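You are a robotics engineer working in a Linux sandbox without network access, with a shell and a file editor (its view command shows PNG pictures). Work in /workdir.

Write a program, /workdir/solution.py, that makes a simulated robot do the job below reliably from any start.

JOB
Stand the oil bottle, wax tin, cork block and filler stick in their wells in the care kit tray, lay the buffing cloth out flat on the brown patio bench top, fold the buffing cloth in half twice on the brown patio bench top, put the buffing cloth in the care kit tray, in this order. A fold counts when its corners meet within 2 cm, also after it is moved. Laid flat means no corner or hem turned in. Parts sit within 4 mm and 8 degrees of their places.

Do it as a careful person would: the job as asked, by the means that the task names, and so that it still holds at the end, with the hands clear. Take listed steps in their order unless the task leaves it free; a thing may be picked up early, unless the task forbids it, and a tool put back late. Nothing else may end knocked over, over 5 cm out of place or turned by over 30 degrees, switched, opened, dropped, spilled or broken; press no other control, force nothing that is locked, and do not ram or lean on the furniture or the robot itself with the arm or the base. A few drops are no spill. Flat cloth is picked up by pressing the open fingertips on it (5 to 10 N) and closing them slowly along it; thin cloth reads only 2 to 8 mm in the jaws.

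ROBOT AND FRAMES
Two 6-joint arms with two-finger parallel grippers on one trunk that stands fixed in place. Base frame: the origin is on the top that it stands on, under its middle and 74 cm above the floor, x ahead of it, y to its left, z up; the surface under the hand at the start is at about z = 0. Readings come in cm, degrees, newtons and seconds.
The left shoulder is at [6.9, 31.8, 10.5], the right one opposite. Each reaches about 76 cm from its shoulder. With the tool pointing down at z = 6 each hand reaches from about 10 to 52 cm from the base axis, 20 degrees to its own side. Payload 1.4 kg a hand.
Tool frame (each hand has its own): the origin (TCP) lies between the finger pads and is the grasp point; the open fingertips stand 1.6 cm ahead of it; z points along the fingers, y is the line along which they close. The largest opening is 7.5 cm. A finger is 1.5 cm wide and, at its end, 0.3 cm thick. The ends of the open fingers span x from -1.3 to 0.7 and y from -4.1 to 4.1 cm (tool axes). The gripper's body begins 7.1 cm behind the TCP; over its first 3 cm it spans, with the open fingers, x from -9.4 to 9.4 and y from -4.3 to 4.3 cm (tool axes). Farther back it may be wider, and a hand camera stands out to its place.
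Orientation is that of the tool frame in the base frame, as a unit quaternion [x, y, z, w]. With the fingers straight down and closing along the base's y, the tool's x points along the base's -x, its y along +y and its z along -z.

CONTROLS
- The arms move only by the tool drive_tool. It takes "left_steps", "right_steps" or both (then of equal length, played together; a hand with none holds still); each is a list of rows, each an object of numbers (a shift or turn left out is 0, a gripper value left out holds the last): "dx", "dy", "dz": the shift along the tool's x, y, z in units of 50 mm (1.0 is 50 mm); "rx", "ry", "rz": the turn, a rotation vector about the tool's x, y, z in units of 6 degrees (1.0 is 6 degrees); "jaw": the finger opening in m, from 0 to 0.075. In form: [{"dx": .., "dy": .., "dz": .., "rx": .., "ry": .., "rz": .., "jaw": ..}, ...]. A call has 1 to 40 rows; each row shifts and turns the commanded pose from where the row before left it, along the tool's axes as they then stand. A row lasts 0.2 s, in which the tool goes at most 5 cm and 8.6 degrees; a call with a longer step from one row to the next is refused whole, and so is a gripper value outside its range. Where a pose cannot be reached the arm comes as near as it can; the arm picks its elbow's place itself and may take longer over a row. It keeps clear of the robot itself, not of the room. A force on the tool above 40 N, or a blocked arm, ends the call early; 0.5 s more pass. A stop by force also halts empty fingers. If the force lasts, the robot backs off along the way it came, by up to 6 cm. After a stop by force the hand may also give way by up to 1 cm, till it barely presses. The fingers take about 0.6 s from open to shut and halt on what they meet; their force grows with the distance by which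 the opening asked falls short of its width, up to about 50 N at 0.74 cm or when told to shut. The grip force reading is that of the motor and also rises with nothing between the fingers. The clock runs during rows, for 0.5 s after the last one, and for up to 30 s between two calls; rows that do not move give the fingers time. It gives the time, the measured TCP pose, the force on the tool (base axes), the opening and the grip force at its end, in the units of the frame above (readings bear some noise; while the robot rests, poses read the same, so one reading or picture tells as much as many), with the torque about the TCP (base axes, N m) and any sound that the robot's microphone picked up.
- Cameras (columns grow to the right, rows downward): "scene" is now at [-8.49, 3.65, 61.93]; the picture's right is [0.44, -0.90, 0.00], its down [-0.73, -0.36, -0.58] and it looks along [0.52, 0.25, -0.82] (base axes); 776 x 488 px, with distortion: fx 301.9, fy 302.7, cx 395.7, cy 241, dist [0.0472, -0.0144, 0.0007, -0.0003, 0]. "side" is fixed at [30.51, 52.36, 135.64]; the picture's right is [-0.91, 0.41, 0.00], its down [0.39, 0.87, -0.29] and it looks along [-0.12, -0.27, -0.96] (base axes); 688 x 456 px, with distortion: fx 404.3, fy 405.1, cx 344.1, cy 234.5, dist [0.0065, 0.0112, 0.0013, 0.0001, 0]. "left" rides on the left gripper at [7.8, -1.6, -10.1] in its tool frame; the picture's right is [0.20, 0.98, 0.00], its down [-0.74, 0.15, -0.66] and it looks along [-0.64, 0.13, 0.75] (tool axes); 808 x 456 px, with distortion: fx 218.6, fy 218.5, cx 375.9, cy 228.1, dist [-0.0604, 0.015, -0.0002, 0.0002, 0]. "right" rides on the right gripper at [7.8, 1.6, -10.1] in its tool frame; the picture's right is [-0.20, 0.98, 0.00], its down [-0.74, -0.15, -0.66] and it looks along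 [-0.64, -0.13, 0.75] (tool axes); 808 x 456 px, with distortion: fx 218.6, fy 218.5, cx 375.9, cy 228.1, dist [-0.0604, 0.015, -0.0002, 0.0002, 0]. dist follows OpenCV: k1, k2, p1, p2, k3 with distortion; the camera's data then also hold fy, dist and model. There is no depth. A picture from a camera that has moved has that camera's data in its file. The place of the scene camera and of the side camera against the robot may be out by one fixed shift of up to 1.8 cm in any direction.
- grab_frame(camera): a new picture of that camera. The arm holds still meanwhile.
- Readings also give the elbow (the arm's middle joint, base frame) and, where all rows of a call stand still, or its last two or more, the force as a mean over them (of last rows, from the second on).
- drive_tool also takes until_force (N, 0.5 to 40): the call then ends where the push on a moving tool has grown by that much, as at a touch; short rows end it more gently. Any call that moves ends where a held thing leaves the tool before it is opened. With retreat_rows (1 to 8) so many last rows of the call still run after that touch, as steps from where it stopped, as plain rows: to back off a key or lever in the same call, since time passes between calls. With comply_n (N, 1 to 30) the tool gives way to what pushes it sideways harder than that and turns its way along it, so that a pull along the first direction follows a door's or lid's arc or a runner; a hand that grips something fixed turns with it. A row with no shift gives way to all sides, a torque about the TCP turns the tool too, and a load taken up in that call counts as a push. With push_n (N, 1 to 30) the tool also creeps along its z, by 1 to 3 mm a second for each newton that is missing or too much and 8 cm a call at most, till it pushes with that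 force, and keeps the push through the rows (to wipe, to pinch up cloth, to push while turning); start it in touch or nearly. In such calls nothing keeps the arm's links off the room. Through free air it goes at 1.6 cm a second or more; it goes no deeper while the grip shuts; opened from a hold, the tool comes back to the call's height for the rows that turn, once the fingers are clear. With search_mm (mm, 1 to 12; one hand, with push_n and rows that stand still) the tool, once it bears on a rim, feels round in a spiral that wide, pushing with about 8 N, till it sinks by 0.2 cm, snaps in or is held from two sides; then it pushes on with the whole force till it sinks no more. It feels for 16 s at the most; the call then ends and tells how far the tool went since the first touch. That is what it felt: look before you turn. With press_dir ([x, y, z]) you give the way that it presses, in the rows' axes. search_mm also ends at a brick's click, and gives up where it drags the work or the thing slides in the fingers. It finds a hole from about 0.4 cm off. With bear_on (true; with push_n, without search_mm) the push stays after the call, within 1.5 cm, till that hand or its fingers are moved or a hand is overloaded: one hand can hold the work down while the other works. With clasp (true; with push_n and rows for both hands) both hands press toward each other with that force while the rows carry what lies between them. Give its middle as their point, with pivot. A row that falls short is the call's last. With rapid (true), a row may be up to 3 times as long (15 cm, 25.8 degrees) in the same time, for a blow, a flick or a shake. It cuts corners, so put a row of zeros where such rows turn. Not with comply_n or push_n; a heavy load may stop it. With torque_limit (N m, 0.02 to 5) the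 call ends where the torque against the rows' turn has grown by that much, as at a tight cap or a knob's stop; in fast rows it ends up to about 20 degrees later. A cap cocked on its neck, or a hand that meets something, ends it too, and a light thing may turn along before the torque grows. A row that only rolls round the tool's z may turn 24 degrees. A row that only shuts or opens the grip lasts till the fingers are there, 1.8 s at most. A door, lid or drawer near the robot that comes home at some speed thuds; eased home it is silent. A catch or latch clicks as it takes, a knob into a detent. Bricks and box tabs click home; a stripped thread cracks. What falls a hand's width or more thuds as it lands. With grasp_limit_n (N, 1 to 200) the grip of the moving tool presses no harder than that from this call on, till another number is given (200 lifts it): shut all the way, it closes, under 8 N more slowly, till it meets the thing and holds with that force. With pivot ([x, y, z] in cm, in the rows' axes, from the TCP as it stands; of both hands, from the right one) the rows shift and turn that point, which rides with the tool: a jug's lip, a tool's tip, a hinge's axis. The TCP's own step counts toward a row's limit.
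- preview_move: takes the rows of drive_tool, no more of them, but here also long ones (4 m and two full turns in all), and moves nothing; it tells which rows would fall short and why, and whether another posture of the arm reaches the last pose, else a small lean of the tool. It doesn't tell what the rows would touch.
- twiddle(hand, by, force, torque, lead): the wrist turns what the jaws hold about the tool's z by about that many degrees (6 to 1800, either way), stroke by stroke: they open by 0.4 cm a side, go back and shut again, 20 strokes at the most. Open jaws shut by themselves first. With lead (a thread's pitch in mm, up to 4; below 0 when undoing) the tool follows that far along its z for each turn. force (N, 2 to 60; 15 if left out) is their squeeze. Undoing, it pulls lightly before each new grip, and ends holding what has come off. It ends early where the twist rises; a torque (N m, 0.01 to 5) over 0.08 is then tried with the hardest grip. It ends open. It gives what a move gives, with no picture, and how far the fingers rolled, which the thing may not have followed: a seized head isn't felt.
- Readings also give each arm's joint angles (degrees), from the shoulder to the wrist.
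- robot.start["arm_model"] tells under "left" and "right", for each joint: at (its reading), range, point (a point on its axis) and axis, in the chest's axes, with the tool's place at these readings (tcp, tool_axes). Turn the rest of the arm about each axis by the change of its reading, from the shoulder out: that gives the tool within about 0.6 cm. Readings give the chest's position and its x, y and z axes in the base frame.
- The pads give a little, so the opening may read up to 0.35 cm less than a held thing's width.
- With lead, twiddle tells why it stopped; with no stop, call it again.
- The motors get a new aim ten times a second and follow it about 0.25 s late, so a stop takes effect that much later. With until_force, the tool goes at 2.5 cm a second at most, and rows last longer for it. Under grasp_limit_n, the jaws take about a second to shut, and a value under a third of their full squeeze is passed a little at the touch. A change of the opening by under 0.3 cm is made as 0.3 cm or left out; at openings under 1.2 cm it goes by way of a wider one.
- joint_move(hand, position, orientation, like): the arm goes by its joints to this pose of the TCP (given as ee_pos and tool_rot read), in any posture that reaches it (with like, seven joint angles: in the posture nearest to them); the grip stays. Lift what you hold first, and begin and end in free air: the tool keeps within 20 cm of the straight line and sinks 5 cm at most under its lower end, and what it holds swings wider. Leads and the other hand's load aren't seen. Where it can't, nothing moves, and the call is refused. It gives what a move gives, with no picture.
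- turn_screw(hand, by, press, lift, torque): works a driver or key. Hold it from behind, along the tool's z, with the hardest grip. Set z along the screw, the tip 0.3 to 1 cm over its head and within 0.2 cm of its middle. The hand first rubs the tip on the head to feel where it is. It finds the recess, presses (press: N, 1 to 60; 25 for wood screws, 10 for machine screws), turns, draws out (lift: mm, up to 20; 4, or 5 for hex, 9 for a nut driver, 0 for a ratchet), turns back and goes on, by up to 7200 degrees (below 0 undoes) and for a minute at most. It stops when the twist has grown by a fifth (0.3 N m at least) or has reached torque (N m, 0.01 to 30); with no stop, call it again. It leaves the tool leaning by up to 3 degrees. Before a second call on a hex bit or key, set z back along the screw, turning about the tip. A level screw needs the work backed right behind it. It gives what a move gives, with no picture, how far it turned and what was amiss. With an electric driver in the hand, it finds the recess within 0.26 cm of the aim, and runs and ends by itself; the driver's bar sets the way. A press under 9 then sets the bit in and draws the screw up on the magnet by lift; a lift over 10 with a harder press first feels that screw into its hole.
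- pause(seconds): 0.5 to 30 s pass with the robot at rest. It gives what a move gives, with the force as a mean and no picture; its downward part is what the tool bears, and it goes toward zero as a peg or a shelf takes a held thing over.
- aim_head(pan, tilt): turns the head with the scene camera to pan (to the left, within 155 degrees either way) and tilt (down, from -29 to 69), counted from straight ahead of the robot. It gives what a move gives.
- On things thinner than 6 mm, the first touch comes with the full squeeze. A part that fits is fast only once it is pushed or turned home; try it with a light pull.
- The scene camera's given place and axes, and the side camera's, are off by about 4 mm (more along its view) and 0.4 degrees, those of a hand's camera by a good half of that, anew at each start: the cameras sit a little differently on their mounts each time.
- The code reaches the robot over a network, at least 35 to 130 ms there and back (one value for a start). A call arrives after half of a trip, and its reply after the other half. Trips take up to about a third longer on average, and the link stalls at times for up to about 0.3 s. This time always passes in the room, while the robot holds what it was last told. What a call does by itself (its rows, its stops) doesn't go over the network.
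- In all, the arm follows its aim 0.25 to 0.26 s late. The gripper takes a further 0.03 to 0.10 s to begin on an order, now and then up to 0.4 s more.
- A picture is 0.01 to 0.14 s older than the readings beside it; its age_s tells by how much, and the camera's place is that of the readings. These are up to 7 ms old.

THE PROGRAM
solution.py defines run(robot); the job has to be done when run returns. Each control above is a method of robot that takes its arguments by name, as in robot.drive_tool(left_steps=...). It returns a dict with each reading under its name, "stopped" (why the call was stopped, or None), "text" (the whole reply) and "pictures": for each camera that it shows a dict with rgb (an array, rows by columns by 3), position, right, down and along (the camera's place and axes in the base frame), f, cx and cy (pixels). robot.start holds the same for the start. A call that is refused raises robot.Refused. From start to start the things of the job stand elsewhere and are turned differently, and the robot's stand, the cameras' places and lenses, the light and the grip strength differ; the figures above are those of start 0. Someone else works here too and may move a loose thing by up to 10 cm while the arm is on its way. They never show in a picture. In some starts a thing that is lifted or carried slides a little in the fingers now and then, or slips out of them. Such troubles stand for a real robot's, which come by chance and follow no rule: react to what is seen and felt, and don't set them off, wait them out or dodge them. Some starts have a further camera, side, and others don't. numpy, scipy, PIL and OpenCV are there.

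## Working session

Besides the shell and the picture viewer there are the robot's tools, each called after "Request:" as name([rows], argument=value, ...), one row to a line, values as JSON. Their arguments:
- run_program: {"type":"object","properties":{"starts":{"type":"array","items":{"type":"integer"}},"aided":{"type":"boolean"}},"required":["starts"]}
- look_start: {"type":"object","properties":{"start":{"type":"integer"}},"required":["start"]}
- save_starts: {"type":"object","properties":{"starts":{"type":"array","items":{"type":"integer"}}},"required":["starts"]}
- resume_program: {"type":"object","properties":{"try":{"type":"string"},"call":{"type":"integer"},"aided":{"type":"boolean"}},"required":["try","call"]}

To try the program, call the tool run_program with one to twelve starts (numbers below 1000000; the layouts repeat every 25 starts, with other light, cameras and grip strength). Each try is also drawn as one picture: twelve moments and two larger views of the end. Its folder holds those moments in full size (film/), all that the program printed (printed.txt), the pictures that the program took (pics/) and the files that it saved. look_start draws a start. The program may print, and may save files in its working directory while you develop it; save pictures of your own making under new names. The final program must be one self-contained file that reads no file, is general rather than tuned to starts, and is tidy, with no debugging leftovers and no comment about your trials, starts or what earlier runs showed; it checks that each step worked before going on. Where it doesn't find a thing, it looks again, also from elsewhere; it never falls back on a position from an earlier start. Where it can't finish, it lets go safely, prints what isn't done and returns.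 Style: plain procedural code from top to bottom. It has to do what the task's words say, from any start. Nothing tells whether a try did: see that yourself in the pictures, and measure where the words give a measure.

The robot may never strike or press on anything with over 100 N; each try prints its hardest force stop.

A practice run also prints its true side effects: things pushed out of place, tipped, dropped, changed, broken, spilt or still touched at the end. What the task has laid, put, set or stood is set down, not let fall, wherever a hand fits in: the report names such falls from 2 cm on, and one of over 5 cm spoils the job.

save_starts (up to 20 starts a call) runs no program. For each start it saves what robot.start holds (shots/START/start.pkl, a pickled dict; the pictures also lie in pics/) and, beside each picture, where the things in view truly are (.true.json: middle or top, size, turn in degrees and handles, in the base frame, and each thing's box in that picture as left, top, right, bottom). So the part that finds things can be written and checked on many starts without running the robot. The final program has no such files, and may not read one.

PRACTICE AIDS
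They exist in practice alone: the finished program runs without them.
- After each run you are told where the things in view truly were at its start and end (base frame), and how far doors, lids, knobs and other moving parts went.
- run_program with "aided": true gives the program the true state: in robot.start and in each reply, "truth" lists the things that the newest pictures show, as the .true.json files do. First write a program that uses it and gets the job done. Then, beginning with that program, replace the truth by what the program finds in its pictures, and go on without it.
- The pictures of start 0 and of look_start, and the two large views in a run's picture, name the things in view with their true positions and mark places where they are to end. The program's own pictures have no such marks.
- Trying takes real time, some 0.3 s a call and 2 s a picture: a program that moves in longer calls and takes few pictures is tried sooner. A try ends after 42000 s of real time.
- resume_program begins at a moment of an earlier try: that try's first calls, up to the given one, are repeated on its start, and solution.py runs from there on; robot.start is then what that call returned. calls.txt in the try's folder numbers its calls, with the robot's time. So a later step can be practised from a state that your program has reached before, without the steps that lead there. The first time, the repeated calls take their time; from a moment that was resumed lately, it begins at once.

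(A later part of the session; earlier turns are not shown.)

```bash
cd /workdir/dev; cat src/00_head.py src/70_cloth.py src/72_pinch.py
```

```text
"""Stock the care kit tray: stand four parts in their wells, then flatten, fold and stow the cloth.

Lengths are in cm and angles in degrees, in the robot's base frame unless said otherwise.
"""
import itertools
import math
import re
from types import SimpleNamespace

import cv2
import numpy as np
from scipy.optimize import least_squares
from scipy.spatial.transform import Rotation

HANDS = ("left", "right")
UP = np.array([0.0, 0.0, 1.0])
DOWN = np.diag([-1.0, 1.0, -1.0])

# The arms: pan, shoulder, elbow, wrist pitch, wrist side and roll.
ARM_BASE = {"left": np.array([6.0, 30.0, 10.5]), "right": np.array([6.0, -30.0, 10.5])}
SHOULDER_OUT, UPPER_ARM, WRIST_LINK = 2.0, 26.4, 7.4
FOREARM = np.array([24.5, 0.0, 6.0])
TOOL_OFFSET = np.array([4.4, 0.0, 16.63])
FINGERTIP = np.array([0.1, 0.0, 1.6])
JOINT_LOW = np.array([-148.0, -88.0, -68.0, -178.0, -88.0, -118.0])
JOINT_HIGH = np.array([148.0, 118.0, 57.0, -2.0, 88.0, 118.0])
STRETCHED = -46.0
FRICTION_LAG = np.array([0.37, 1.12, 0.86, 0.78, 0.7, 0.74])
STIFFNESS = np.array([80.0, 80.0, 80.0, 10.0, 10.0, 10.0])
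# How far out an arm may be: its joints' zeros, its base's place, and its camera's place and aim.
ERROR_SPREAD = np.array([1.5, 1.5, 2.0, 2.5, 2.5, 4.0] + [2.0] * 3 + [0.15] * 3 + [0.3] * 3)
# Tool poses from which a hand's camera sees the tray: offset from the tray, pitch, side tilt and roll.
CALIBRATION_VIEWS = {
    "left": (((0, 4, 20), 22, 0, 0), ((12, -4, 19), 27, 0, 0), ((8, 8, 19), 22, 0, -40),
             ((-2, -12, 20), 25, 0, 50), ((-6, 0, 18), 15, 20, 0)),
    "right": (((0, -14, 22), 35, 0, 0), ((-10, -14, 20), 22, 0, 0), ((-12, -8, 22), 30, 0, -40),
              ((6, -20, 20), 27, 0, 50), ((6, -24, 24), 35, 30, 40)),
}

# The tray, in its own frame: the origin is under its middle, x points to the rack with the wells.
TRAY_HALF, TRAY_HEIGHT, TRAY_FLOOR, RACK_TOP = (16.5, 12.8), 3.6, 0.6, 2.3
BAY_CENTRE, BAY_HALF = np.array([-3.93, 0.0]), (11.94, 12.17)
RACK_CENTRE, RACK_HALF = np.array([12.2, 0.0]), (3.67, 12.17)
TRAY_WALLS = (((-16.19, 0), (0.31, 12.8)), ((8.27, 0), (0.26, 12.8)), ((16.19, 0), (0.31, 12.8)),
              ((0, -12.49), (16.5, 0.31)), ((0, 12.49), (16.5, 0.31)))

# Colours against the bench's, as logarithms (brightness when lit from above, red over green, green over blue),
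# and how loosely they hold: steel mirrors what is round it.
AMBER, BROWN, BLACK = (-0.1, 0.2, 0.3, 1), (-0.1, 0.02, 0.13, 1), (-0.35, -0.25, -0.25, 1)
STEEL, YELLOW, CORK = (0.15, -0.22, -0.12, 2.2), (0.31, -0.07, 0.7, 1), (0.25, -0.03, 0.11, 1)
GREY, GREEN, ORANGE = (0.5, -0.19, -0.17, 1), (0.1, -0.3, -0.16, 1), (0.24, 0.02, 0.16, 1)
SHADE = np.array([-0.75, 0.07, 0.06])
# The parts in the order of the job. A size is a radius or two half sides; grip is how far above the foot
# the fingers end; sure is the score from which a sighting counts.
# A profile runs from the foot to the top's middle: share of the size, height, colour from there on.
PARTS = (
    SimpleNamespace(name="oil bottle", size=(1.95,), height=10.4, grip=4.0, sure=0.95, well=(2.08,), seat=np.array([12.28, -8.85]),
                    profile=((1, 0, BROWN), (1, 7.25, AMBER), (0.59, 8.55, BLACK), (0.59, 10.4, BLACK), (0, 10.4, None))),
    SimpleNamespace(name="wax tin", size=(2.7,), height=3.8, grip=2.05, sure=1.0, well=(2.83,), seat=np.array([12.28, -2.23]),
                    profile=((1, 0, STEEL), (1, 3.8, None), (0.91, 3.8, YELLOW), (0, 3.8, None))),
    SimpleNamespace(name="cork block", size=(2.8, 1.8), height=3.8, grip=2.05, sure=1.25, well=(2.95, 1.95), seat=np.array([12.28, 5.02]),
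                    profile=((1, 0, CORK), (1, 3.8, CORK), (0, 3.8, None))),
    SimpleNamespace(name="filler stick", size=(0.9,), height=6.8, grip=4.3, sure=1.05, well=(1.03,), seat=np.array([12.28, 9.84]),
                    profile=((1, 0, GREY), (1, 2.0, GREEN), (1, 4.35, ORANGE), (1, 6.8, ORANGE), (0, 6.8, None))),
)
GRIP_FORCE, GRIP_SLACK, RELEASE_SLACK = 40.0, 2.4, 1.0
CLOTH_SIDE, FOLDED_SIDE, PINCH_OPENING, RIDGE_OPENING, WIDE_OPENING = 35.0, 17.5, 4.0, 4.4, 7.4
# How much is missing at a corner that is bent up, or tucked under; the shear that the second fold takes out again.
BENT_GAP, TUCKED_GAP, WANTED_SHEAR = 1.3, 2.9, 0.25
LOOP_DEPTH = 2.2
# How hanging cloth is brought down, in shares of the way and of the height: onto the bench, or over its edge.
SWOOP = (0, 0.11, 0.4, 0.69, 0.89, 0.99, 1), (1, 0.91, 0.74, 0.54, 0.3, 0.1, 0)
DRAG = (0, 0, 0.14, 0.55, 0.84, 1), (1, 0.33, 0.32, 0.26, 0.08, 0)
# --------------------------------------------------------------------------- seeing the cloth


def yellowness(view):
    """Near 1 on the cloth, near 0 on wood and on white."""
    r, g, b = cv2.split(smooth(view, 0.7))
    return np.clip((g - b - 0.39 * (r - b)) / (g + b + 12) / 0.16, 0, 1) * (r > 0.9 * g)


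def cloth_hue(view):
    """Like yellowness, but for close views, in which the cloth turns pale where it is seen at a slant."""
    r, g, b = cv2.split(smooth(view, 0.7))
    hue, sure = (g - b) / (np.abs(r - b) + 6), yellowness(view) > 0.9
    return np.clip(1 + (hue - (np.median(hue[sure]) if sure.any() else 0.7)) / 0.24, 0, 1) * (g - b > 0.14 * (g + b))


def cloth_shape(job, view, z=0.2, least=0.5, cell=0.2):
    """The largest yellow patch, the tin aside, mapped on the level z, or None. Its outline runs anticlockwise."""
    tin = PARTS[1]
    hide_part(view, tin, seat_pose(job, tin))
    ground = grid_points((-25, 75), (-75, 100), cell, z)
    yellow = sample(yellowness(view) * ~view.hidden, project(view, ground))
    mask = cv2.morphologyEx((yellow > least).astype(np.uint8), cv2.MORPH_OPEN, np.ones((3, 3)))
    _, patches = cv2.connectedComponents(cv2.morphologyEx(mask, cv2.MORPH_CLOSE, np.ones((5, 5))))
    areas = np.bincount(patches.ravel(), ((yellow > 0.85) * (patches > 0)).ravel()) * cell ** 2
    if areas.max() < 30:
        return None
    contour = cv2.findContours((patches == areas.argmax()).astype(np.uint8), cv2.RETR_EXTERNAL, cv2.CHAIN_APPROX_NONE)[0][0]
    mask = cv2.drawContours(np.zeros_like(mask), [contour], 0, 1, -1)
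    points = ground[mask > 0][:, :2]
    return SimpleNamespace(outline=ground[contour[:, 0, 1], contour[:, 0, 0], :2], points=points, middle=points.mean(0),
                           cover=len(points) * (cell / CLOTH_SIDE) ** 2, cell=cell, origin=ground[0, 0, :2], level=z,
                           depth=cv2.distanceTransform(mask, cv2.DIST_L2, 5) * cell)


def depth_in(shape, points):
    """How far points lie inside the shape's outline."""
    return sample(shape.depth, ((points - shape.origin) / shape.cell)[..., ::-1])


def see_cloth(job):
    """Get the arms out of the way and look for the cloth: on the bench first, then to the sides."""
    park(job)
    shape = cloth_shape(job, look_towards(job, (36, -18)))
    if shape and shape.middle[1] < 25:
        return shape
    travel(job, {"left": rest_pose(job, "left", 0)})
    for place in ((10, 60), (30, 40), (30, -45)):
        shape = cloth_shape(job, look_towards(job, place))
        if shape:
            return shape
    raise Trouble("the cloth isn't in sight")


def bench_edge(job):
    """The x at which the reddish bench top ends ahead of the robot."""
    park(job)
    view, ground = look_towards(job, (36, -18)), grid_points((45, 75), (-36, -6), 0.25)
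    r, g, _ = cv2.split(smooth(view, 1.0))
    redness = np.median(sample(np.log((r + 3) / (g + 3)), project(view, ground)), axis=1)
    return ground[4 + np.argmax(redness[:-8] - redness[8:]), 0, 0]


def hem_pixels(view, yellow, points, normals, reach):
    """Which of these points of an outline have the cloth's edge within reach along their normals, and the edge's pixels."""
    pixels = project(view, points[:, None] + np.linspace(-reach, reach, 41)[:, None] * normals[:, None])
    inside = sample(yellow, pixels) > 0.5
    found = visible(view, pixels).all(1) & inside[:, :2].all(1) & ~inside[:, -2:].any(1)
    return found, project(view, points + ((inside.mean(1) - 0.5) * 2 * reach)[:, None] * normals)[found]


def aim_by_cloth(job, hand, shape):
    """Correct where the fingertips are reckoned to be, by the cloth's outline in the hand's picture."""
    job.errors[hand][6:9] -= job.aim[hand]
    job.aim[hand] = np.zeros(3)
    view, tip = look(job, hand), tip_of(tool(job, hand))
    reckoned, yellow, change = view.pose, cloth_hue(view), np.zeros(6)
    along = np.roll(shape.outline, -4, 0) - np.roll(shape.outline, 4, 0)
    normals = np.c_[along[:, 1], -along[:, 0], np.zeros(len(along))] / (np.linalg.norm(along, axis=1)[:, None] + 1e-9)
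    points = np.c_[shape.outline, np.full(len(along), shape.level)]
    near = np.flatnonzero(np.linalg.norm(points - tip, axis=1) < 27)[::4]
    for reach in (2.4, 1.4, 1.0):
        found, pixels = hem_pixels(view, yellow, points[near], normals[near], reach)
        if found.sum() < 8:
            return
        seen, facing = points[near[found]], normals[near[found]]

        def misfit(change):
            view.pose = nudge(reckoned, change)
            off = ((on_plane(view, pixels, shape.level) - seen) * facing).sum(1)
            return np.r_[off / (0.15 + np.linalg.norm(seen - tip, axis=1) / 70), change / (0.5, 0.5, 0.2, 0.3, 0.3, 0.5)]

        change = least_squares(misfit, change, loss="soft_l1", max_nfev=15).x
        view.pose = nudge(reckoned, change)
    job.aim[hand] = at_height(compose(view.pose, compose(invert(reckoned), (tip, np.eye(3))))[0] - tip, 0)
    job.errors[hand][6:9] += job.aim[hand]
    job.trace("aim", hand, job.aim[hand], change[2:], found.sum(), round(np.median(np.abs(misfit(change))), 1))


def cloth_reach(job, hand, line):
    """How far the cloth reaches to the left and to the right of a line through the fingertips, by the hand's camera."""
    view, frame = look(job, hand), (at_height(tip_of(tool(job, hand)), 0.2), rot_z(line))
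    band, yellow = grid_points((0, 4), (8, 23), 0.1) * (1 if hand == "left" else -1, 1, 1), cloth_hue(view)
    inside = [sample(yellow, project(view, place_points(frame, band * (1, side, 1)))) > 0.5 for side in (1, -1)]
    return [8 + 0.1 * np.median(np.cumprod(rows | np.roll(rows, -6, 1) & (np.arange(rows.shape[1]) < 140), 1).sum(1)) for rows in inside]


def sharp_corners(outline, most=125):
    """Indices of the points where an outline turns a corner of at most so many degrees."""
    ahead, behind = np.roll(outline, -18, 0) - outline, np.roll(outline, 18, 0) - outline
    angles = np.degrees(np.arctan2(ahead[:, 0] * behind[:, 1] - ahead[:, 1] * behind[:, 0], (ahead * behind).sum(1))) % 360
    angles += np.arange(len(angles)) * 1e-6
    least = np.min([np.roll(angles, shift) for shift in range(-15, 16)], axis=0)
    return np.flatnonzero((angles == least) & (angles < most))


def stretches(outline, corners, first, way):
    """Stretches of an outline from one of its corners, one way round: where each ends, how far it bows, and if at a corner."""
    order = (first + way * np.arange(len(outline) // 2)) % len(outline)
    points = outline[order] - outline[first]
    lengths = np.linalg.norm(points, axis=1) + 1e-9
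    inward = way * np.tril(points[:, None, 0] * points[:, 1] - points[:, None, 1] * points[:, 0]) / lengths[:, None]
    bows = np.maximum(-inward, inward / 2).max(1)
    ends = {*np.flatnonzero(np.isin(order, corners)), *(np.argmax(lengths > length) for length in (21, 24.5, 28, 31.5))}
    return [(outline[order[end]], bows[end], order[end] in corners) for end in ends if 19 < lengths[end] < CLOTH_SIDE + 3]


def four_sides(shape):
    """The quadrilateral that fits a shape: its corners, anticlockwise from the far left, the sides that follow them,
    how much cloth is missing at each corner, and how far the far side is shifted to the left against the near one."""
    centre, size, angle = cv2.minAreaRect(shape.outline.astype(np.float32))
    corners = cv2.boxPoints((centre, size, angle)).astype(float)
    turn = wrap(angle, 90)
    corners = corners[np.argsort([(heading(corner - centre) - turn) % 360 for corner in corners])]
    for band in (4.0, 2.0, 1.2):
        lines = []
        for a, b in zip(corners, np.roll(corners, -1, 0)):
            along, out = (shape.outline - a) @ unit(b - a) / norm(b - a), (shape.outline - a) @ direction(heading(b - a) - 90)
            points = shape.outline[(np.abs(along - 0.5) < 0.42) & (np.abs(out) < band)]
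            dx, dy, x, y = cv2.fitLine(np.r_[points, [a, b]].astype(np.float32), cv2.DIST_L1, 0, 0.01, 0.01).ravel()
            lines.append((-dy, dx, dy * x - dx * y))
        crossings = np.cross(np.roll(lines, 1, 0), lines)
        corners = crossings[:, :2] / crossings[:, 2:]
    tips = np.array([shape.outline[np.argsort(shape.outline @ unit(shape.middle - corner))[:3]].mean(0) for corner in corners])
    return SimpleNamespace(corners=corners, sides=np.linalg.norm(np.roll(corners, -1, 0) - corners, axis=1),
                           gaps=np.linalg.norm(shape.points - corners[:, None], axis=-1).min(1),
                           shear=(norm(tips[0] - tips[2]) - norm(tips[1] - tips[3])) / math.sqrt(2))
# --------------------------------------------------------------------------- pinching the cloth


def pinch_pose(job, hand, point, yaw, room=1.2):
    """The most upright clear pose, short of a straight arm, with level fingertips on a point and the tool turned to a heading."""
    level, options = float(ground_level(job, at_height(point, 0))), []
    for pitch in range(-36, 41, 4):
        poses = [tip_pose(at_height(point, level + z), attitude(yaw, pitch)) for z in (0, 4)]
        joints = [joints_for(job, hand, pose, 6) for pose in poses]
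        if all(q is not None for q in joints):
            options.append((abs(pitch - 1) + max(0, STRETCHED - joints[0][2]), poses))
    return next((poses[0] for _, poses in sorted(options, key=lambda option: option[0]) if clearance(job, hand, poses, 5).min() > room), None)


def pinch_near(job, hand, shape, target, yaw, margin, skews):
    """The cost and pose of the best pinch near a point of the outline, with both fingertips well on the cloth.

    skews gives the cost of each turn of the tool away from the heading yaw.
    """
    points = shape.points[np.linalg.norm(shape.points - target, axis=1) < 8]
    options = []
    for skew, cost in skews.items():
        across = direction(yaw + skew + 90) * PINCH_OPENING / 2
        fits = np.min([depth_in(shape, points + side * across) for side in (-1, 0, 1)], axis=0) > margin
        if fits.any():
            point = points[np.argmin(np.linalg.norm(points - target, axis=1) + 100 * ~fits)]
            pose = pinch_pose(job, hand, point, yaw + skew)
            if pose:
                failures = sum(norm(point - spot) < 2.5 for spot in job.failed_spots)
                options.append((cost + norm(point - target) + 5 * (1 + pose[1][2, 2]) + 4 * failures, pose))
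    return min(options, key=lambda option: option[0], default=(math.inf, None))


def yaw_of(pose):
    return wrap(heading(pose[1][:, 1]) - 90)


def bear_down(job, spots, forces, heights=(), shares=(0.6, 1)):
    """Bring the fingertips down at these poses through these heights and press with growing shares of these forces."""
    follow(job, {hand: [must_reach(job, hand, above(pose, z)) for z in (*heights, *[0.1] * len(shares))] for hand, pose in spots.items()},
           forces={hand: np.r_[np.zeros(len(heights)), shares] * forces[hand] for hand in spots})


def press(job, spots, forces):
    """Settle just over these poses, then put the fingertips down and press with these forces."""
    come_to(job, {hand: above(pose, 1.6) for hand, pose in spots.items()})
    bear_down(job, spots, forces, (1.2, 0.7, 0.3, 0.1), (0.2, 0.5, 0.8, 1))


def shut_along(job, spots, force, opening, pressed=True):
    """Close the pressed fingertips slowly to an opening; should a call be stopped, press again and go on."""
    for _ in range(8):
        try:
            if not pressed:
                bear_down(job, spots, dict.fromkeys(spots, force))
            steps = 1 + int(max(width(job, hand) - opening for hand in spots) / 0.45)
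            return set_jaws(job, {hand: np.linspace(width(job, hand), opening, steps + 1)[1:] if opening else [0] * 3
                                  for hand in spots}, grasp_limit_n=200)
        except Trouble:
            pressed = False


def pinch(job, spots, force=7.0, gathered=1.3):
    """Press the open fingertips on the cloth at these poses and close them along it, easing off for the last squeeze."""
    press(job, spots, dict.fromkeys(spots, force))
    shut_along(job, spots, force, gathered)
    shut_along(job, spots, 4.0, 0, False)


def holds_cloth(job, hand):
    return 0.185 < width(job, hand) < 3


def let_go(job, hands, opening=PINCH_OPENING, rise=6.0):
    """Open the fingers and lift them off the cloth."""
    set_jaws(job, {hand: [opening] for hand in hands})
    carry(job, {hand: [tip_of(tool(job, hand)) + rise * UP] for hand in hands}, step=2)


def stroke(job, spots, shifts, jaws=None, force=3.0, rise=6.0):
    """Press the fingertips lightly on the cloth at these poses and slide them along the bench."""
    paths = {}
    for hand, pose in spots.items():
        poses = [pose] + [nearest_pose(job, hand, tip_of(pose) + at_height(share * shifts[hand], 0.1), pose[1], job.q[hand])
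                          for share in np.linspace(0.2, 1, 5)]
        last = np.argmin(np.r_[clearance(job, hand, poses[1:], PINCH_OPENING + 0.5), 0] > 0.9)
        paths[hand] = [must_reach(job, hand, poses[min(k, last)]) for k in range(1, 6)]
    follow(job, paths, jaws, dict.fromkeys(paths, [force] * 5))
    carry(job, {hand: [tip_of(tool(job, hand)) + rise * UP] for hand in spots}, step=2)


def hover(job, shape, spots, opening):
    """Take the hands over poses on the cloth, and let their cameras correct their aim by its shape, if that is given."""
    travel(job, {hand: above(pose, 4) for hand, pose in spots.items()}, dict.fromkeys(spots, opening))
    if shape:
        note(job, job.robot.pause(seconds=0.5))
        for hand in spots:
            aim_by_cloth(job, hand, shape)


def take(job, shape, spots, aim=True):
    """Pinch the cloth at these poses; a hand that comes up empty tries again a little further in."""
    job.failed_spots += [tip_of(pose)[:2] for pose in spots.values()]
    hover(job, shape if aim else None, spots, PINCH_OPENING)
    for attempt in range(1, 4):
        pinch(job, spots)
        spots = {hand: (pose[0] + at_height(0.6 * unit(shape.middle - tip_of(pose)[:2]), 0), pose[1])
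                 for hand, pose in spots.items() if not holds_cloth(job, hand)}
        if not spots:
            return
        let_go(job, spots, PINCH_OPENING + 0.4 * attempt, 3.5)
    raise Trouble("the fingers don't get hold of the cloth")


def landing_pose(job, hand, point, yaw):
    """A clear pose with level fingertips on a point, turned from this heading by as little as the arm needs."""
    for turn in sorted(range(-112, 113, 8), key=abs):
        pose = pinch_pose(job, hand, point, yaw + turn, 1.5)
        if pose:
            return pose
    raise Trouble(f"the {hand} hand can't get down at {np.round(point, 1)}")


def lay_start(landing, way, height, swing=0.0):
    """Where the fingertips wait before they lay the cloth along a way that ends at the landing pose."""
    return tip_of(landing) + at_height(swing * unit(way) - way, height + swing / 4)


def draw_down(job, landings, way, height, swing=0.0, profile=SWOOP):
    """Draw the hanging cloth down along the bench; a swing back first makes its lower edge land further behind."""
    shares, levels = np.array(profile)
    curve = np.c_[np.outer(shares - 1, way), np.maximum(levels * height, 1.5)]
    lengths = np.r_[0, np.cumsum(np.linalg.norm(np.diff(curve, axis=0), axis=1))]
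    marks = np.r_[np.arange(0 if swing else 2, lengths[-1] - 4, 3.9), lengths[-1] - np.array([3.5, 1.6, 0.5, 0])]
    offsets = [at_height(share * swing * unit(way) - way, height + swing / 4) for share in (0.62, 0.24) if swing]
    offsets += list(np.array([np.interp(marks, lengths, values) for values in curve.T]).T)
    paths = {}
    for hand, landing in landings.items():
        start, paths[hand] = tool(job, hand), [job.q[hand]]
        for offset, share in zip(offsets, np.clip((np.arange(len(offsets)) - 1) / (len(offsets) - 4), 0, 1)):
            pose = nearest_pose(job, hand, tip_of(landing) + offset, blend(start, landing, share)[1], paths[hand][-1])
            paths[hand].append(must_reach(job, hand, pose))
    follow(job, {hand: path[1:] for hand, path in paths.items()})


def put_cloth_down(job):
    """After a mishap, lower what the hands may still hold, beside the tray or where they are, and get them clear."""
    for _ in range(4):
        tips = {hand: tip_of(tool(job, hand)) for hand in HANDS}
        high = {hand: tip for hand, tip in tips.items() if width(job, hand) < 3 and tip[2] > 6}
        try:
            if high:
                middle = np.mean(list(high.values()), axis=0)
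                shift = at_height((36, -20) if len(high) == 2 or "right" in high else (30, left_lane(job) - 8), middle[2]) - middle
                shift *= middle[1] < 40
                carry(job, {hand: [tip + shift, at_height(tip + shift, 4)] for hand, tip in high.items()},
                      {hand: attitude(bearing(hand, tip + shift), 20) for hand, tip in high.items()})
            low = [hand for hand in HANDS if width(job, hand) < 3 or tip_of(tool(job, hand))[2] < 3]
            return let_go(job, low) if low else None
        except Trouble:
            pass
    set_jaws(job, {hand: [PINCH_OPENING] for hand in HANDS})
```

```bash
cd /workdir/dev; cat src/74_flatten.py src/90_run.py; cat dbg.py; cat x_r1.py | head -60; cat build.py; cat x_all.py
```

```text
# --------------------------------------------------------------------------- laying the cloth out


def left_lane(job):
    """The y along which the left hand works beside the tray."""
    return min(place_points(job.tray, box_corners((-16.5, 16.5), (-12.8, 12.8), (0,)))[:, 1].min() - 6, -3.0)


def hem_place(job, hand, outward, apart):
    """Where a hand ends up that lays the cloth outward, as far as the left arm reaches, or inward."""
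    lane = left_lane(job)
    far = ARM_BASE["left"][0] + math.sqrt(56.5 ** 2 - min(45.0, ARM_BASE["left"][1] - lane) ** 2)
    return np.array([far if outward else 21.5, lane - apart * (hand == "right")])


def round_base(hand, radius, angle, z):
    return at_height(ARM_BASE[hand][:2] + radius * direction(angle), z)


def draw_out(job, shape):
    """Lift the cloth by an outlying tip and draw it out along the bench; gives the way that its tail points."""
    options = []
    for tip, hand in itertools.product(shape.outline[sharp_corners(shape.outline, 150)], HANDS):
        yaw = bearing(hand, tip) + wrap(heading(tip - shape.middle) - bearing(hand, tip), 180)
        cost, pose = pinch_near(job, hand, shape, tip, yaw, 1.6, {skew: abs(skew) / 30 for skew in range(-75, 76, 25)})
        options.append((cost - norm(tip - shape.middle) + 4 * (hand == "left"), hand, pose))
    _, hand, pose = min(options, key=lambda option: option[0], default=(0, None, None))
    if not pose:
        raise Trouble("the cloth is out of reach")
    take(job, shape, {hand: pose}, aim=False)
    head = np.array((20, -22) if hand == "left" else (24, -36))
    way, landing = head - (53, left_lane(job) - 1), landing_pose(job, hand, head, bearing(hand, head))
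    start, finish = bearing(hand, pose[0]), lay_start(landing, way, 47)
    carry(job, {hand: [at_height(tip_of(pose), 20), round_base(hand, 29, start, 55)]}, {hand: attitude(start, 20)}, 3.5)
    arc = [easy_pose(job, hand, round_base(hand, 28, angle, 56), pitch=60) for angle in np.linspace(start, bearing(hand, finish), 4)[1:]]
    follow(job, joint_paths(job, {hand: arc}))
    carry(job, {hand: [finish]}, {hand: landing[1]})
    note(job, job.robot.pause(seconds=2))
    draw_down(job, {hand: landing}, way, 47)
    let_go(job, [hand])
    return -unit(way)


def skew_costs(job, hand, outward):
    """The drawback of each turn of the jaws against the hem: askew they hold badly, and one that the arm
    can't keep till the end twists the corner."""
    skews = np.arange(-105 if hand == "left" else -45, 106, 15)
    kept = np.array([skew for skew in skews if pinch_pose(job, hand, hem_place(job, hand, outward, 31), skew, 1.5)] + [360])
    return {skew: 1.2 * abs(math.sin(math.radians(2 * skew))) + abs(skew) / 150 + np.abs(kept - skew).min() / 14 for skew in skews}


def plan_lay(job, shape, ends, skews):
    """How the left and the right hand take the cloth at two points of its outline and which way they lay it, or None."""
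    yaw = wrap(heading(ends[0] - ends[1]) - 90)
    outward = (shape.middle - ends[0]) @ direction(yaw) < 0
    if abs(yaw) > 120:
        return None
    costs, poses = zip(*(pinch_near(job, hand, shape, end, yaw, 1.2, skews[hand, outward]) for hand, end in zip(HANDS, ends)))
    if not all(poses) or any(arm_gap(job, {hand: must_reach(job, hand, raised(job, hand, pose, height))
                                           for hand, pose in zip(HANDS, poses)}) < 3 for height in (0, 13)):
        return None
    return SimpleNamespace(cost=sum(costs) + (not outward), spots=dict(zip(HANDS, poses)), yaw=yaw, outward=outward, ends=ends)


def choose_hold(job, shape, trail):
    """The plan to lift the cloth by a corner that has trailed, and as much of a hem beside it as lies open; or None."""
    edge, holds, best = shape.outline, [], (-math.inf, None)
    corners = sharp_corners(edge, 135)
    skews = {key: skew_costs(job, *key) for key in itertools.product(HANDS, (True, False))}
    for first, way in itertools.product(corners, (1, -1)):
        lag = (edge[corners] @ trail).max() - edge[first] @ trail
        for end, bow, at_corner in stretches(edge, corners, first, way):
            length = norm(end - edge[first])
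            merit = min(length, CLOTH_SIDE) - 1.2 * max(0, lag - 2) - 2.5 * max(0, bow - 0.9 - 0.04 * length) + 5 * (at_corner and length > 31)
            holds += [(merit + 4 * (length < 31), (edge[first], end)), (merit, (end, edge[first]))]
    for merit, ends in sorted(holds, key=lambda hold: -hold[0]):
        plan = plan_lay(job, shape, ends, skews) if merit - 6 > max(best[0], -5) else None
        if plan and merit - plan.cost > best[0]:
            best = merit - plan.cost, plan
    job.trace("hold", round(best[0], 1))
    return best[1]


def hands_apart(job):
    return norm(tip_of(tool(job, "left")) - tip_of(tool(job, "right")))


def stretch(job):
    """Draw the right hand away till the taut cloth holds it back; gives the distance between the hands."""
    tip, apart = tip_of(tool(job, "right")), hands_apart(job)
    for extra in np.arange(1.5, 1.25 * CLOTH_SIDE - apart, 1.5):
        carry(job, {"right": [tip - (0, extra, 0)]})
        if apart + extra - hands_apart(job) > 1.3:
            break
    return hands_apart(job)


def lay_out(job, shape, plan):
    """Lift the cloth with both hands, stretch it and draw it down on the bench; gives the way that its tail points."""
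    def landings(apart):
        return {hand: landing_pose(job, hand, hem_place(job, hand, plan.outward, apart), yaw_of(plan.spots[hand]) - plan.yaw) for hand in HANDS}

    take(job, shape, plan.spots)
    start, height, swing, profile = (24, 33, 11, SWOOP) if plan.outward else (job.edge + 1.5, 36.5, 0, DRAG)
    way = np.array([hem_place(job, "left", plan.outward, 0)[0] - start, 0])
    spots, routes = landings(max(hands_apart(job) - 1, 17)), {}
    carry(job, {hand: [at_height(tip_of(tool(job, hand)), 13)] for hand in HANDS})
    for hand in HANDS:
        first, last = tip_of(tool(job, hand)), lay_start(spots[hand], way, height, swing)
        routes[hand] = [at_height((first + last) / 2, 27), last]
    carry(job, routes, {hand: spots[hand][1] for hand in HANDS})
    spots = landings(stretch(job) - 0.3)
    job.trace("apart", round(hands_apart(job), 1), [(round(wrap(yaw_of(plan.spots[h]) - plan.yaw)), round(yaw_of(spots[h]))) for h in HANDS])
    draw_down(job, spots, way, height, swing, profile)
    bear_down(job, spots, dict.fromkeys(HANDS, 3.0), (0.8, 0.3), (0.2, 0.5, 0.8, 1))
    # The inner fingers stay put while the outer ones spread the corners.
    spread = {hand: spots[hand][1][:2, 1] * np.clip(spots[hand][1][:2, 1] @ (2 * np.sign(way[0]), side), -2.4, 2.4)
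              for hand, side in zip(HANDS, (1.2, -2.4))}
    stroke(job, spots, spread, dict.fromkeys(HANDS, np.linspace(1.3, PINCH_OPENING + 0.5, 5)))
    return -unit(way)


def draw_diagonal(job, shape, quad, first):
    """Hold the cloth at both ends of a diagonal and draw these apart: right over a corner that is bent, else till it is square."""
    ends = dict(zip(HANDS, (first, first + 2)))
    ways = {hand: unit(quad.corners[end] - shape.middle) for hand, end in ends.items()}
    spots = {hand: landing_pose(job, hand, quad.corners[end] - 5.5 * ways[hand], bearing(hand, quad.corners[end])) for hand, end in ends.items()}
    bent = [hand for hand, end in ends.items() if quad.gaps[end] > BENT_GAP]
    hover(job, shape if first else None, spots, 1.3)
    for hand in bent:
        press(job, spots, {**dict.fromkeys(HANDS, 7.0), hand: 2.0})
        stroke(job, {hand: spots[hand]}, {hand: 5.8 * ways[hand]}, force=2.0, rise=2.5)
        glide(job, {hand: [above(pose, 2.5)] for hand, pose in spots.items()})
    if not bent:
        wanted = hands_apart(job) + 0.7 * abs(quad.shear - WANTED_SHEAR) + 0.3
        press(job, spots, dict.fromkeys(HANDS, 2.5))
        for extra in np.arange(0.5, 3.6, 0.3):
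            job.trace("  pull", round(extra, 1), round(hands_apart(job) - wanted, 2))
            if hands_apart(job) > wanted:
                break
            follow(job, {hand: [must_reach(job, hand, nearest_pose(job, hand, tip_of(pose) + at_height(extra * ways[hand], 0.1), pose[1], job.q[hand]))]
                         for hand, pose in spots.items()}, forces=dict.fromkeys(HANDS, [2.5]))
        carry(job, {hand: [tip_of(tool(job, hand)) + 5 * UP] for hand in HANDS}, step=2)


def turn_round(job, shape, turn):
    """Turn the cloth where it lies by about a right angle, so that other corners come to the bench's edge."""
    touch = 9 * direction(90 - turn / 2)
    slide(job, shape.middle, np.array([37.0, -22.0]), turn, {"left": touch, "right": -touch}, 0, 5.0)


def spread_square(shape):
    """The quadrilateral of a cloth that is spread out and lies square to the robot, else None."""
    quad = four_sides(shape) if shape.cover > 0.93 else None
    fits = quad and 32 < quad.sides.min() and quad.sides.max() < 38 and abs(wrap(heading(quad.corners[0] - quad.corners[1]))) < 15
    return quad if fits else None


def lay_flat(job):
    """Lift and lay the cloth, each time by corners that trailed the time before, till it is seen to lie flat and square.

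    A corner that is tucked under is made to trail over the bench's edge, which hooks it out.
    """
    trail, smoothed, best, stalls = np.zeros(2), 0, 0.0, 0
    for _ in range(40):
        try:
            shape = see_cloth(job)
            job.hook("flat", shape)
            best, stalls = (shape.cover, 0) if shape.cover > best + 0.03 else (best, stalls + 1)
            quad = spread_square(shape)
            if quad:
                gap, worst, askew = quad.gaps.max(), quad.gaps.argmax(), quad.shear - WANTED_SHEAR
                if gap < BENT_GAP and shape.cover > 0.99 and quad.sides.min() > 34 and abs(askew) < 0.45 + 0.15 * smoothed:
                    return shape
                if smoothed < (2 if gap > BENT_GAP else 5) and gap < TUCKED_GAP:
                    smoothed += 1
                    draw_diagonal(job, shape, quad, worst % 2 if gap > BENT_GAP else int(askew > 0))
                    continue
                if gap > BENT_GAP:
                    trail = np.array([-1.0, 0.0])
                    if worst in (1, 2):
                        job.trace("turn tuck")
                        turn_round(job, shape, -85 if worst == 1 else 85)
                        shape = see_cloth(job)
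                        job.hook("turned", shape)
            elif stalls >= 3 and 0.42 < shape.cover and best < 0.93:
                trail, best = np.zeros(2), 0.0
                job.trace("turn round")
                turn_round(job, shape, -80)
                continue
            smoothed, plan = 0, choose_hold(job, shape, trail) if shape.middle[1] < 25 else None
            if plan:
                job.trace("lay", np.array(plan.ends).round().tolist(), round(plan.yaw), plan.outward)
            trail = lay_out(job, shape, plan) if plan else draw_out(job, shape)
            job.failed_spots = []
        except Trouble as trouble:
            job.trace("TROUBLE", trouble)
            put_cloth_down(job)
    raise Trouble("the cloth doesn't come to lie flat")
# --------------------------------------------------------------------------- the job


def run(robot):
    job = begin(robot)
    undone = [f"stand the {part.name} in its well" for part in PARTS] + ["lay out and fold the cloth", "put the cloth in the tray"]
    try:
        rise_clear(job)
        calibrate(job)
        for part in PARTS:
            stand_in_well(job, part)
            undone.pop(0)
        shape = fold_cloth(job)
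        undone.pop(0)
        stow(job, shape)
        undone.pop(0)
        park(job)
    except Trouble as trouble:
        print(f"Stopped: {trouble}. Not done: {'; '.join(undone)}.")
"""dev helpers: truth, logging"""
import os,sys,pickle,time,core
from core import *
np.set_printoptions(precision=2,suppress=True,linewidth=200)
def start_no(): return int(os.getcwd().split('start')[-1])
LOGF=None
def log(*a):
    global LOGF
    if LOGF is None: LOGF=open('log.txt','w')
    print(*a,file=LOGF,flush=True)
class Spy:
    """wraps robot: remembers truth, keeps pictures"""
    def __init__(s,robot): s.r=robot; s.start=robot.start; s.Refused=robot.Refused; s.truth={t['name']:t for t in robot.start.get('truth') or []}; s.n=0; s.pics=[]; s.calls=0; s.t0=time.time(); s.cmd={h:read_pose(robot.start,h) for h in HANDS}; s.moves=[]
    def __getattr__(s,name):
        f=getattr(s.r,name)
        def g(**kw):
            r=f(**kw); s.calls+=1
            if name=='drive_tool':
                for h in HANDS:
                    if h+'_steps' not in kw: continue
                    Q=[]
                    for w in kw[h+'_steps']:
                        s.cmd[h]=compose(s.cmd[h],(5*np.array([w.get(k,0) for k in('dx','dy','dz')]),rot(6*np.array([w.get(k,0) for k in('rx','ry','rz')])))); Q.append(inverse(h,s.cmd[h]))
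                    if r['stopped']: s.cmd[h]=read_pose(r,h)
                    s.moves.append((h,Q,inverse(h,read_pose(r,h)),r['stopped'],s.calls))
            if name=='grab_frame':
                s.n+=1; s.truth.update({t['name']:t for t in r.get('truth') or []}); s.seen=[t['name'] for t in r.get('truth') or []]
            elif r.get('stopped'): log('STOPPED',name,r['stopped'][:170])
            elif name=='drive_tool' and 'out of reach' in r['text']: log('SHORT',[l for l in r['text'].splitlines() if 'out of reach' in l],[np.round(r[h+'_ee_pos']).tolist() for h in HANDS],[np.round(r[h+'_joint angles']).tolist() for h in HANDS])
            return r
        return g
_look=core.look
def look(job,camera,tag=''):
    v=_look(job,camera); v.cam=camera; v.tag=tag; v.truth=dict(job.robot.truth); v.reading={k:x for k,x in job.reading.items() if k not in('pictures','text','truth','arm_model')}; v.arms={h:job.q[h].copy() for h in HANDS}
    w=SimpleNamespace(**vars(v)); os.makedirs('v',exist_ok=True); w.file=f'v/{len(job.robot.pics):03d}.png'; cv2.imwrite(w.file,v.rgb,[cv2.IMWRITE_PNG_COMPRESSION,1]); w.rgb=None; w.hidden=np.packbits(v.hidden); w.call=job.robot.calls
    job.robot.pics.append(w); return v
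core.look=look
def dump(job):
    job.trace=job.hook=None
    pickle.dump((SimpleNamespace(**{k:v for k,v in vars(job).items() if k!='robot'}),job.robot.pics),open('views.pkl','wb'))
def load(run,keep=None):
    job,V=pickle.load(open(f'/workdir/runs/{run}/views.pkl','rb')); V=[v for v in V if not keep or keep(v)]; job.trace=print
    for v in V:
        v.rgb=cv2.imread(f'/workdir/runs/{run}/{v.file}') if hasattr(v,'file') else cv2.imdecode(v.png,1); v.hidden=np.unpackbits(v.hidden)[:v.rgb[:,:,0].size].reshape(v.rgb.shape[:2])>0
    return job,V
def keep(job,name): pickle.dump(SimpleNamespace(**{k:v for k,v in vars(job).items() if k not in('robot','reading','trace','hook')}),open(f'job_{name}.pkl','wb')); log('KEEP',name,'calls',job.robot.calls,'t',job.reading['time'])
def restore(robot,run,name):
    job=pickle.load(open(f'/workdir/runs/{run}/job_{name}.pkl','rb')); job.robot=robot; job.trace=log; job.failed_spots=[]; job.hook=lambda name:cloth(job,'h '+name); note(job,robot.start); job.load=getattr(job,'load',dict.fromkeys(HANDS,np.zeros((0,3)))); return job
def miss(job,hand,pose):
    p,R=tool(job,hand); return p-pose[0],rotvec(R@pose[1].T)
def cloth(job,tag,cam='scene'):
    look(job,cam,tag); return truth_log(job,tag)
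def truth_log(job,tag):
    t=job.robot.truth['buffing cloth']; C=np.array(t['own_corners'])
    log('CLOTH',tag,'' if 'buffing cloth' in job.robot.seen else 'STALE',C.tolist(),t['lies_open'],'t',job.reading['time'],'calls',job.robot.calls)
    return C
def tag(job,name): job.robot.pics[-1].tag=name
def spread(C): return round(max(norm(a[:2]-b[:2]) for a in C for b in C),1)
def wrap_fn(name,after=None,before=None):
    f=getattr(core,name)
    def g(*a,**k):
        if before: before(*a,**k)
        r=f(*a,**k)
        if after: after(r,*a,**k)
        return r
    setattr(core,name,g); globals()[name]=g
def _take(job,shape,spots,**k):
    [v for v in job.robot.pics if v.cam=='scene'][-1].spots=spots
wrap_fn('take',before=_take)
def _pinched(r,job,spots,*a,**k):
    for h,p in spots.items(): log('  pinch',h,tip_of(p)[:2].round(1),'yaw',round(heading(p[1][:,1])-90),'tilt',round(math.degrees(math.acos(-p[1][2,2]))),'off',(tip_of(tool(job,h))-tip_of(p)).round(1),'w',width(job,h))
wrap_fn('pinch',_pinched)
def _pressed(r,job,spots,force,*a,**k):
    log('  press',force,*[((tip_of(tool(job,h))-tip_of(p)).round(1),job.reading[h+'_force']) for h,p in spots.items()])
wrap_fn('press',_pressed)
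def true_parts(job,seated=True):
    for part in PARTS:
        job.places[part.name]=compose(job.tray,(at_height(part.seat,.6),np.eye(3)))

def parts_from_truth(job):
    for part in PARTS:
        for n,t in job.robot.truth.items():
            if n.endswith(part.name): job.places[part.name]=(at_height(t['centre'],t['foot_top_z'][0]),rot_z(t['yaw']+90))
def state(job,name):
    shape=see_cloth(job); t=job.robot.truth['buffing cloth']['lies_open']; tag(job,f'{name} {t} {shape.cover:.2f}'); C=truth_log(job,name)
    if shape.cover>.7 or name[0]!='s':
        q=four_sides(shape); log('  quad',q.corners.round(1).tolist(),'sides',q.sides.round(1),'gaps',q.gaps.round(1)); shape.quad=q
    if name[0]!='s':
        D=np.linalg.norm(C[:,None]-C,axis=-1); log('  pairs',np.sort(D[np.triu_indices(4,1)]).round(1))
    return shape,t
def guarded(f):
    def run(robot):
        import traceback
        box=[]
        try: f(Spy(robot),box)
        except Exception as e: log('FAILED',traceback.format_exc()[-900:])
        finally:
            if box: dump(box[0])
    return run
def end_job(robot,run):
    job=pickle.load(open(f'/workdir/runs/{run}/views.pkl','rb'))[0]; job.robot=robot; job.trace=log; note(job,robot.start); return job
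def corners(job): return np.array(job.robot.truth['buffing cloth']['own_corners'])
def closeup(job,hand,point,tag,yaw=None,z=7):
    yaw=bearing(hand,point) if yaw is None else yaw
    p=at_height(np.array(point[:2])-3*direction(yaw),z)
    travel(job,{hand:nearest_pose(job,hand,p,attitude(yaw,10),job.q[hand])},{hand:7.5}); note(job,job.robot.pause(seconds=.5)); look(job,hand,tag); return truth_log(job,tag)
def dist(job,tag,cam='scene'):
    C=cloth(job,tag,cam); log('  d01 d12 d23 d30 d02 d13',[float(round(norm(C[i]-C[j]),1)) for i,j in ((0,1),(1,2),(2,3),(3,0),(0,2),(1,3))]); return C
def take_at(job,pts,yaws=None):
    spots={h:pinch_pose(job,h,np.array(p[:2]),(yaws or {}).get(h,0)) for h,p in pts.items()}
    travel(job,{h:above(p,4) for h,p in spots.items()},dict.fromkeys(spots,4)); pinch(job,spots); return spots
def rapid(job,hands,offsets):
    rows={}
    for h in hands:
        base=job.command[h]; poses=[base]+[(base[0]+np.array(o[:3],float),rot(np.array(o[3:6] if len(o)>3 else (0,0,0),float))@base[1]) for o in offsets]
        rows[h]=[row_between(a,b) for a,b in zip(poses,poses[1:])]; job.command[h]=poses[-1]
    drive(job,rows,rapid=True)
def jshake(job,hands,dqs):
    rows={}
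    for h in hands:
        q=inverse(h,job.command[h]); poses=[job.command[h]]+[forward(h,q+np.array(d,float)) for d in dqs]
        rows[h]=[row_between(a,b) for a,b in zip(poses,poses[1:])]; job.command[h]=poses[-1]
    t=job.reading['time']; drive(job,rows,rapid=True); log('  shake took',round(job.reading['time']-t,1),len(dqs),[l for l in job.reading['text'].split('\n') if 'reach' in l or 'stop' in l])
def variant():
    import fcntl
    with open('/workdir/dev/queue.txt','r+') as f:
        fcntl.flock(f,fcntl.LOCK_EX); L=f.read().splitlines(); f.seek(0); f.truncate(); f.write('\n'.join(L[1:]))
    log('VARIANT',L[0]); return SimpleNamespace(**eval('dict(%s)'%L[0]))
def flat108(robot,box):
    job=restore(robot,'042_start108','parts'); box.append(job)
    travel(job,{h:above(rest_pose(job,h),1) for h in HANDS})
    return job,state(job,'s5')[0]
def pairs(job,tag,cam='scene',P=((0,1),(3,2))):
    look(job,cam,tag); C=corners(job); log('PAIRS',tag,*[(C[j]-C[i]).round(1) for i,j in P],'z',C[:,2],'tips',*[tip_of(tool(job,h)).round(1) for h in HANDS],'w',[width(job,h) for h in HANDS],'' if 'buffing cloth' in job.robot.seen else 'STALE'); return C
def move_tips(job,routes,axes,step=2.5): carry(job,routes,axes,step)
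def half108(robot,box,run='052_start108'):
    job=end_job(robot,run); box.append(job); job.hook=lambda n:None
    job.command={h:read_pose(robot.start,h) for h in HANDS}
    for k in range(2): travel(job,{h:above(rest_pose(job,h),1-k) for h in HANDS})
    return job,state(job,'f1')[0]
LIMIT=[1200]
def hooks(job):
    job.trace=log; count=itertools.count()
    def hook(name,shape=None):
        if shape is None: look(job,'scene')
        t=job.robot.truth['buffing cloth']; C=np.array(t['own_corners']); D=np.sort(np.linalg.norm(C[:,None]-C,axis=-1)[np.triu_indices(4,1)]).round(1); k=next(count)
        s=f"@{k} {name} call {job.robot.calls} t {job.reading['time']:.0f} open {t['lies_open']}"+('' if 'buffing cloth' in job.robot.seen else ' STALE')
        if shape is not None:
            s+=f' cover {shape.cover:.2f}'
            if name!='flat' or shape.cover>.8: q=four_sides(shape); s+=f' sides {q.sides.round(1)} gaps {q.gaps.round(1)}'+(f' shear {q.shear:.1f}' if shape.cover>.8 else '')
            pickle.dump(SimpleNamespace(**{k:v for k,v in vars(job).items() if k not in('robot','reading','trace','hook')}),open(f'job_{job.robot.calls}.pkl','wb'))
        if name!='flat': s+=f' pairs {D} w {[width(job,h) for h in HANDS]}'
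        if name=='flat' and job.reading['time']>LIMIT[0]: log(s); raise KeyError('time')
        log(s); log('   C',C.tolist()); [v for v in job.robot.pics if v.cam=='scene'][-1].tag=f"{name}{k} {t['lies_open']}"
    job.hook=hook
def resume(robot,box,run,call):
    job=pickle.load(open(f'/workdir/runs/{run}/job_{call}.pkl','rb')); job.robot=robot; job.aim=getattr(job,'aim',dict.fromkeys(HANDS,np.zeros(3))); job.on_cloth=True; job.edge=getattr(job,'edge',job.tray[0][0]+29.5); note(job,robot.start); box.append(job); hooks(job); return job
import sys; sys.path.insert(0,'/workdir/dev')
from dbg import *
def reporter(job,line):
    C=corners(job); X=direction(line+90); R2=np.c_[at_height(X,0),at_height(direction(line+180),0),UP]
    o=np.argsort(C[:,:2]@X); o=[*sorted(o[:2],key=lambda k:-C[k,2]),*sorted(o[2:],key=lambda k:-C[k,2])]
    # top ply: the pair of corners that share a hem
    if (o[0]-o[2])%2==0: o[2],o[3]=o[3],o[2]
    def rep(tag,cam='right'):
        look(job,cam,tag); P=(corners(job)[o]-at_height(tip_of(tool(job,'right')),0))@R2
        log(tag.ljust(9),'near',P[0].round(1),P[1].round(1),'far',P[2].round(1),P[3].round(1),'| imb top %.1f bot %.1f span %.1f %.1f p %.2f'%(P[0,0]+P[2,0],P[1,0]+P[3,0],P[2,0]-P[0,0],P[3,0]-P[1,0],(P[3,0]-P[1,0]-P[2,0]+P[0,0])/2),
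            'w',[width(job,h) for h in HANDS],'z',[float(tip_of(tool(job,h))[2].round(1)) for h in HANDS],'' if 'buffing cloth' in job.robot.seen else 'STALE')
    return rep,o,R2
def ease(job,spots,zs): follow(job,{h:[must_reach(job,h,above(p,z)) for z in zs] for h,p in spots.items()})
def grip(job,shape,g):
    fold,hems,angle=facing_side(shape,125); line=wrap(angle-180); op=g('op',7.4); F=g('F',20.); F2=g('F2',14.); opL=g('opL',4.4); sag=g('sag',2.4)
    rep,o,R2=reporter(job,line); both=lambda v:dict.fromkeys(HANDS,v)
    spots={"left":tip_pose(at_height(fold+g('inL',1.1)*direction(line),0),attitude(line,30)),"right":tip_pose(at_height(hems-g('inR',1.7)*direction(line),g('zR',.3)),attitude(line,-39))}
    spots={h:nudge(p,(*g('bias',{'left':-.2,'right':0})[h]*direction(line+90),0,0,0,0)) for h,p in centre_on(job,shape,spots,line,op).items()}
    left,right=({h:spots[h]} for h in HANDS)
    def reach(): log('  reach',[np.round(cloth_reach(job,h,line),1) for h in HANDS])
    set_jaws(job,{'left':[opL]})
    press(job,spots,{'left':g('FL',12.),'right':F}); rep('pressed'); reach()
    set_jaws(job,{'left':[g('gL',1.3)],'right':[op-g('gather',3.5)]},grasp_limit_n=200); rep('gathered'); look(job,'left','gathered'); reach()
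    bear_down(job,spots,both(3.),(),(2,1,1)); set_jaws(job,{'left':[0]})
    ease(job,right,(.4,1.,1.4)); set_jaws(job,{'right':[g('op2',7.4)]}); rep('open')
    carry(job,{'left':[at_height(tip_of(spots['left']),sag)]},step=1); look(job,'left','up')
    bear_down(job,right,both(F2),(1.2,.7,.3,.1),(.2,.5,.8,1)); rep('down'); reach()
    set_jaws(job,{'right':[g('g2',2.3)]}); rep('second'); reach()
    bear_down(job,right,both(g('F3',3.)),(),(2,1,1))
    set_jaws(job,{'right':[0]},grasp_limit_n=g('lim',200)); rep('shut'); reach()
    return spots,line,rep,o,R2,sag
@guarded
def run(robot,box):
    v=variant(); g=lambda k,d:getattr(v,k,d); job=resume(robot,box,v.run,v.call)
    shape=see_cloth(job); job.hook('fold',shape)
    spots,line,rep,o,R2,sag=grip(job,shape,g)
    core.check_halves=lambda job,line:(note(job,job.robot.pause(seconds=.5)),rep('tent'),log('reach',[np.round(cloth_reach(job,h,line),1) for h in HANDS]))
    drape(job,spots,line,-13.,(40,60),sag)
    shape=see_cloth(job); job.hook('fold',shape); C=corners(job)[o]; log('END nearTop->',*(C[1:]-C[0]).round(1))
    closeup(job,'right',C.mean(0),'close')
import glob,sys
src='\n\n'.join(open(f).read().rstrip('\n')+'\n' for f in sorted(glob.glob('/workdir/dev/src/*.py')))
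open('/workdir/dev/core.py','w').write(src)
if 'final' in sys.argv: open('/workdir/solution.py','w').write(src)
import sys; sys.path.insert(0,'/workdir/dev')
from dbg import *
from x_fix import *
@guarded
def run(robot,box):
    B=core.begin
    def begin(r): job=B(r); box.append(job); hooks(job); return job
    core.begin=begin; core.print=log
    S=core.stand_in_well
    def stand(job,part): S(job,part); log('DONE',part.name,job.reading['time'],robot.calls)
    core.stand_in_well=stand
    patch()
    core.run(robot); log('END',box[0].reading['time'],robot.calls)
```

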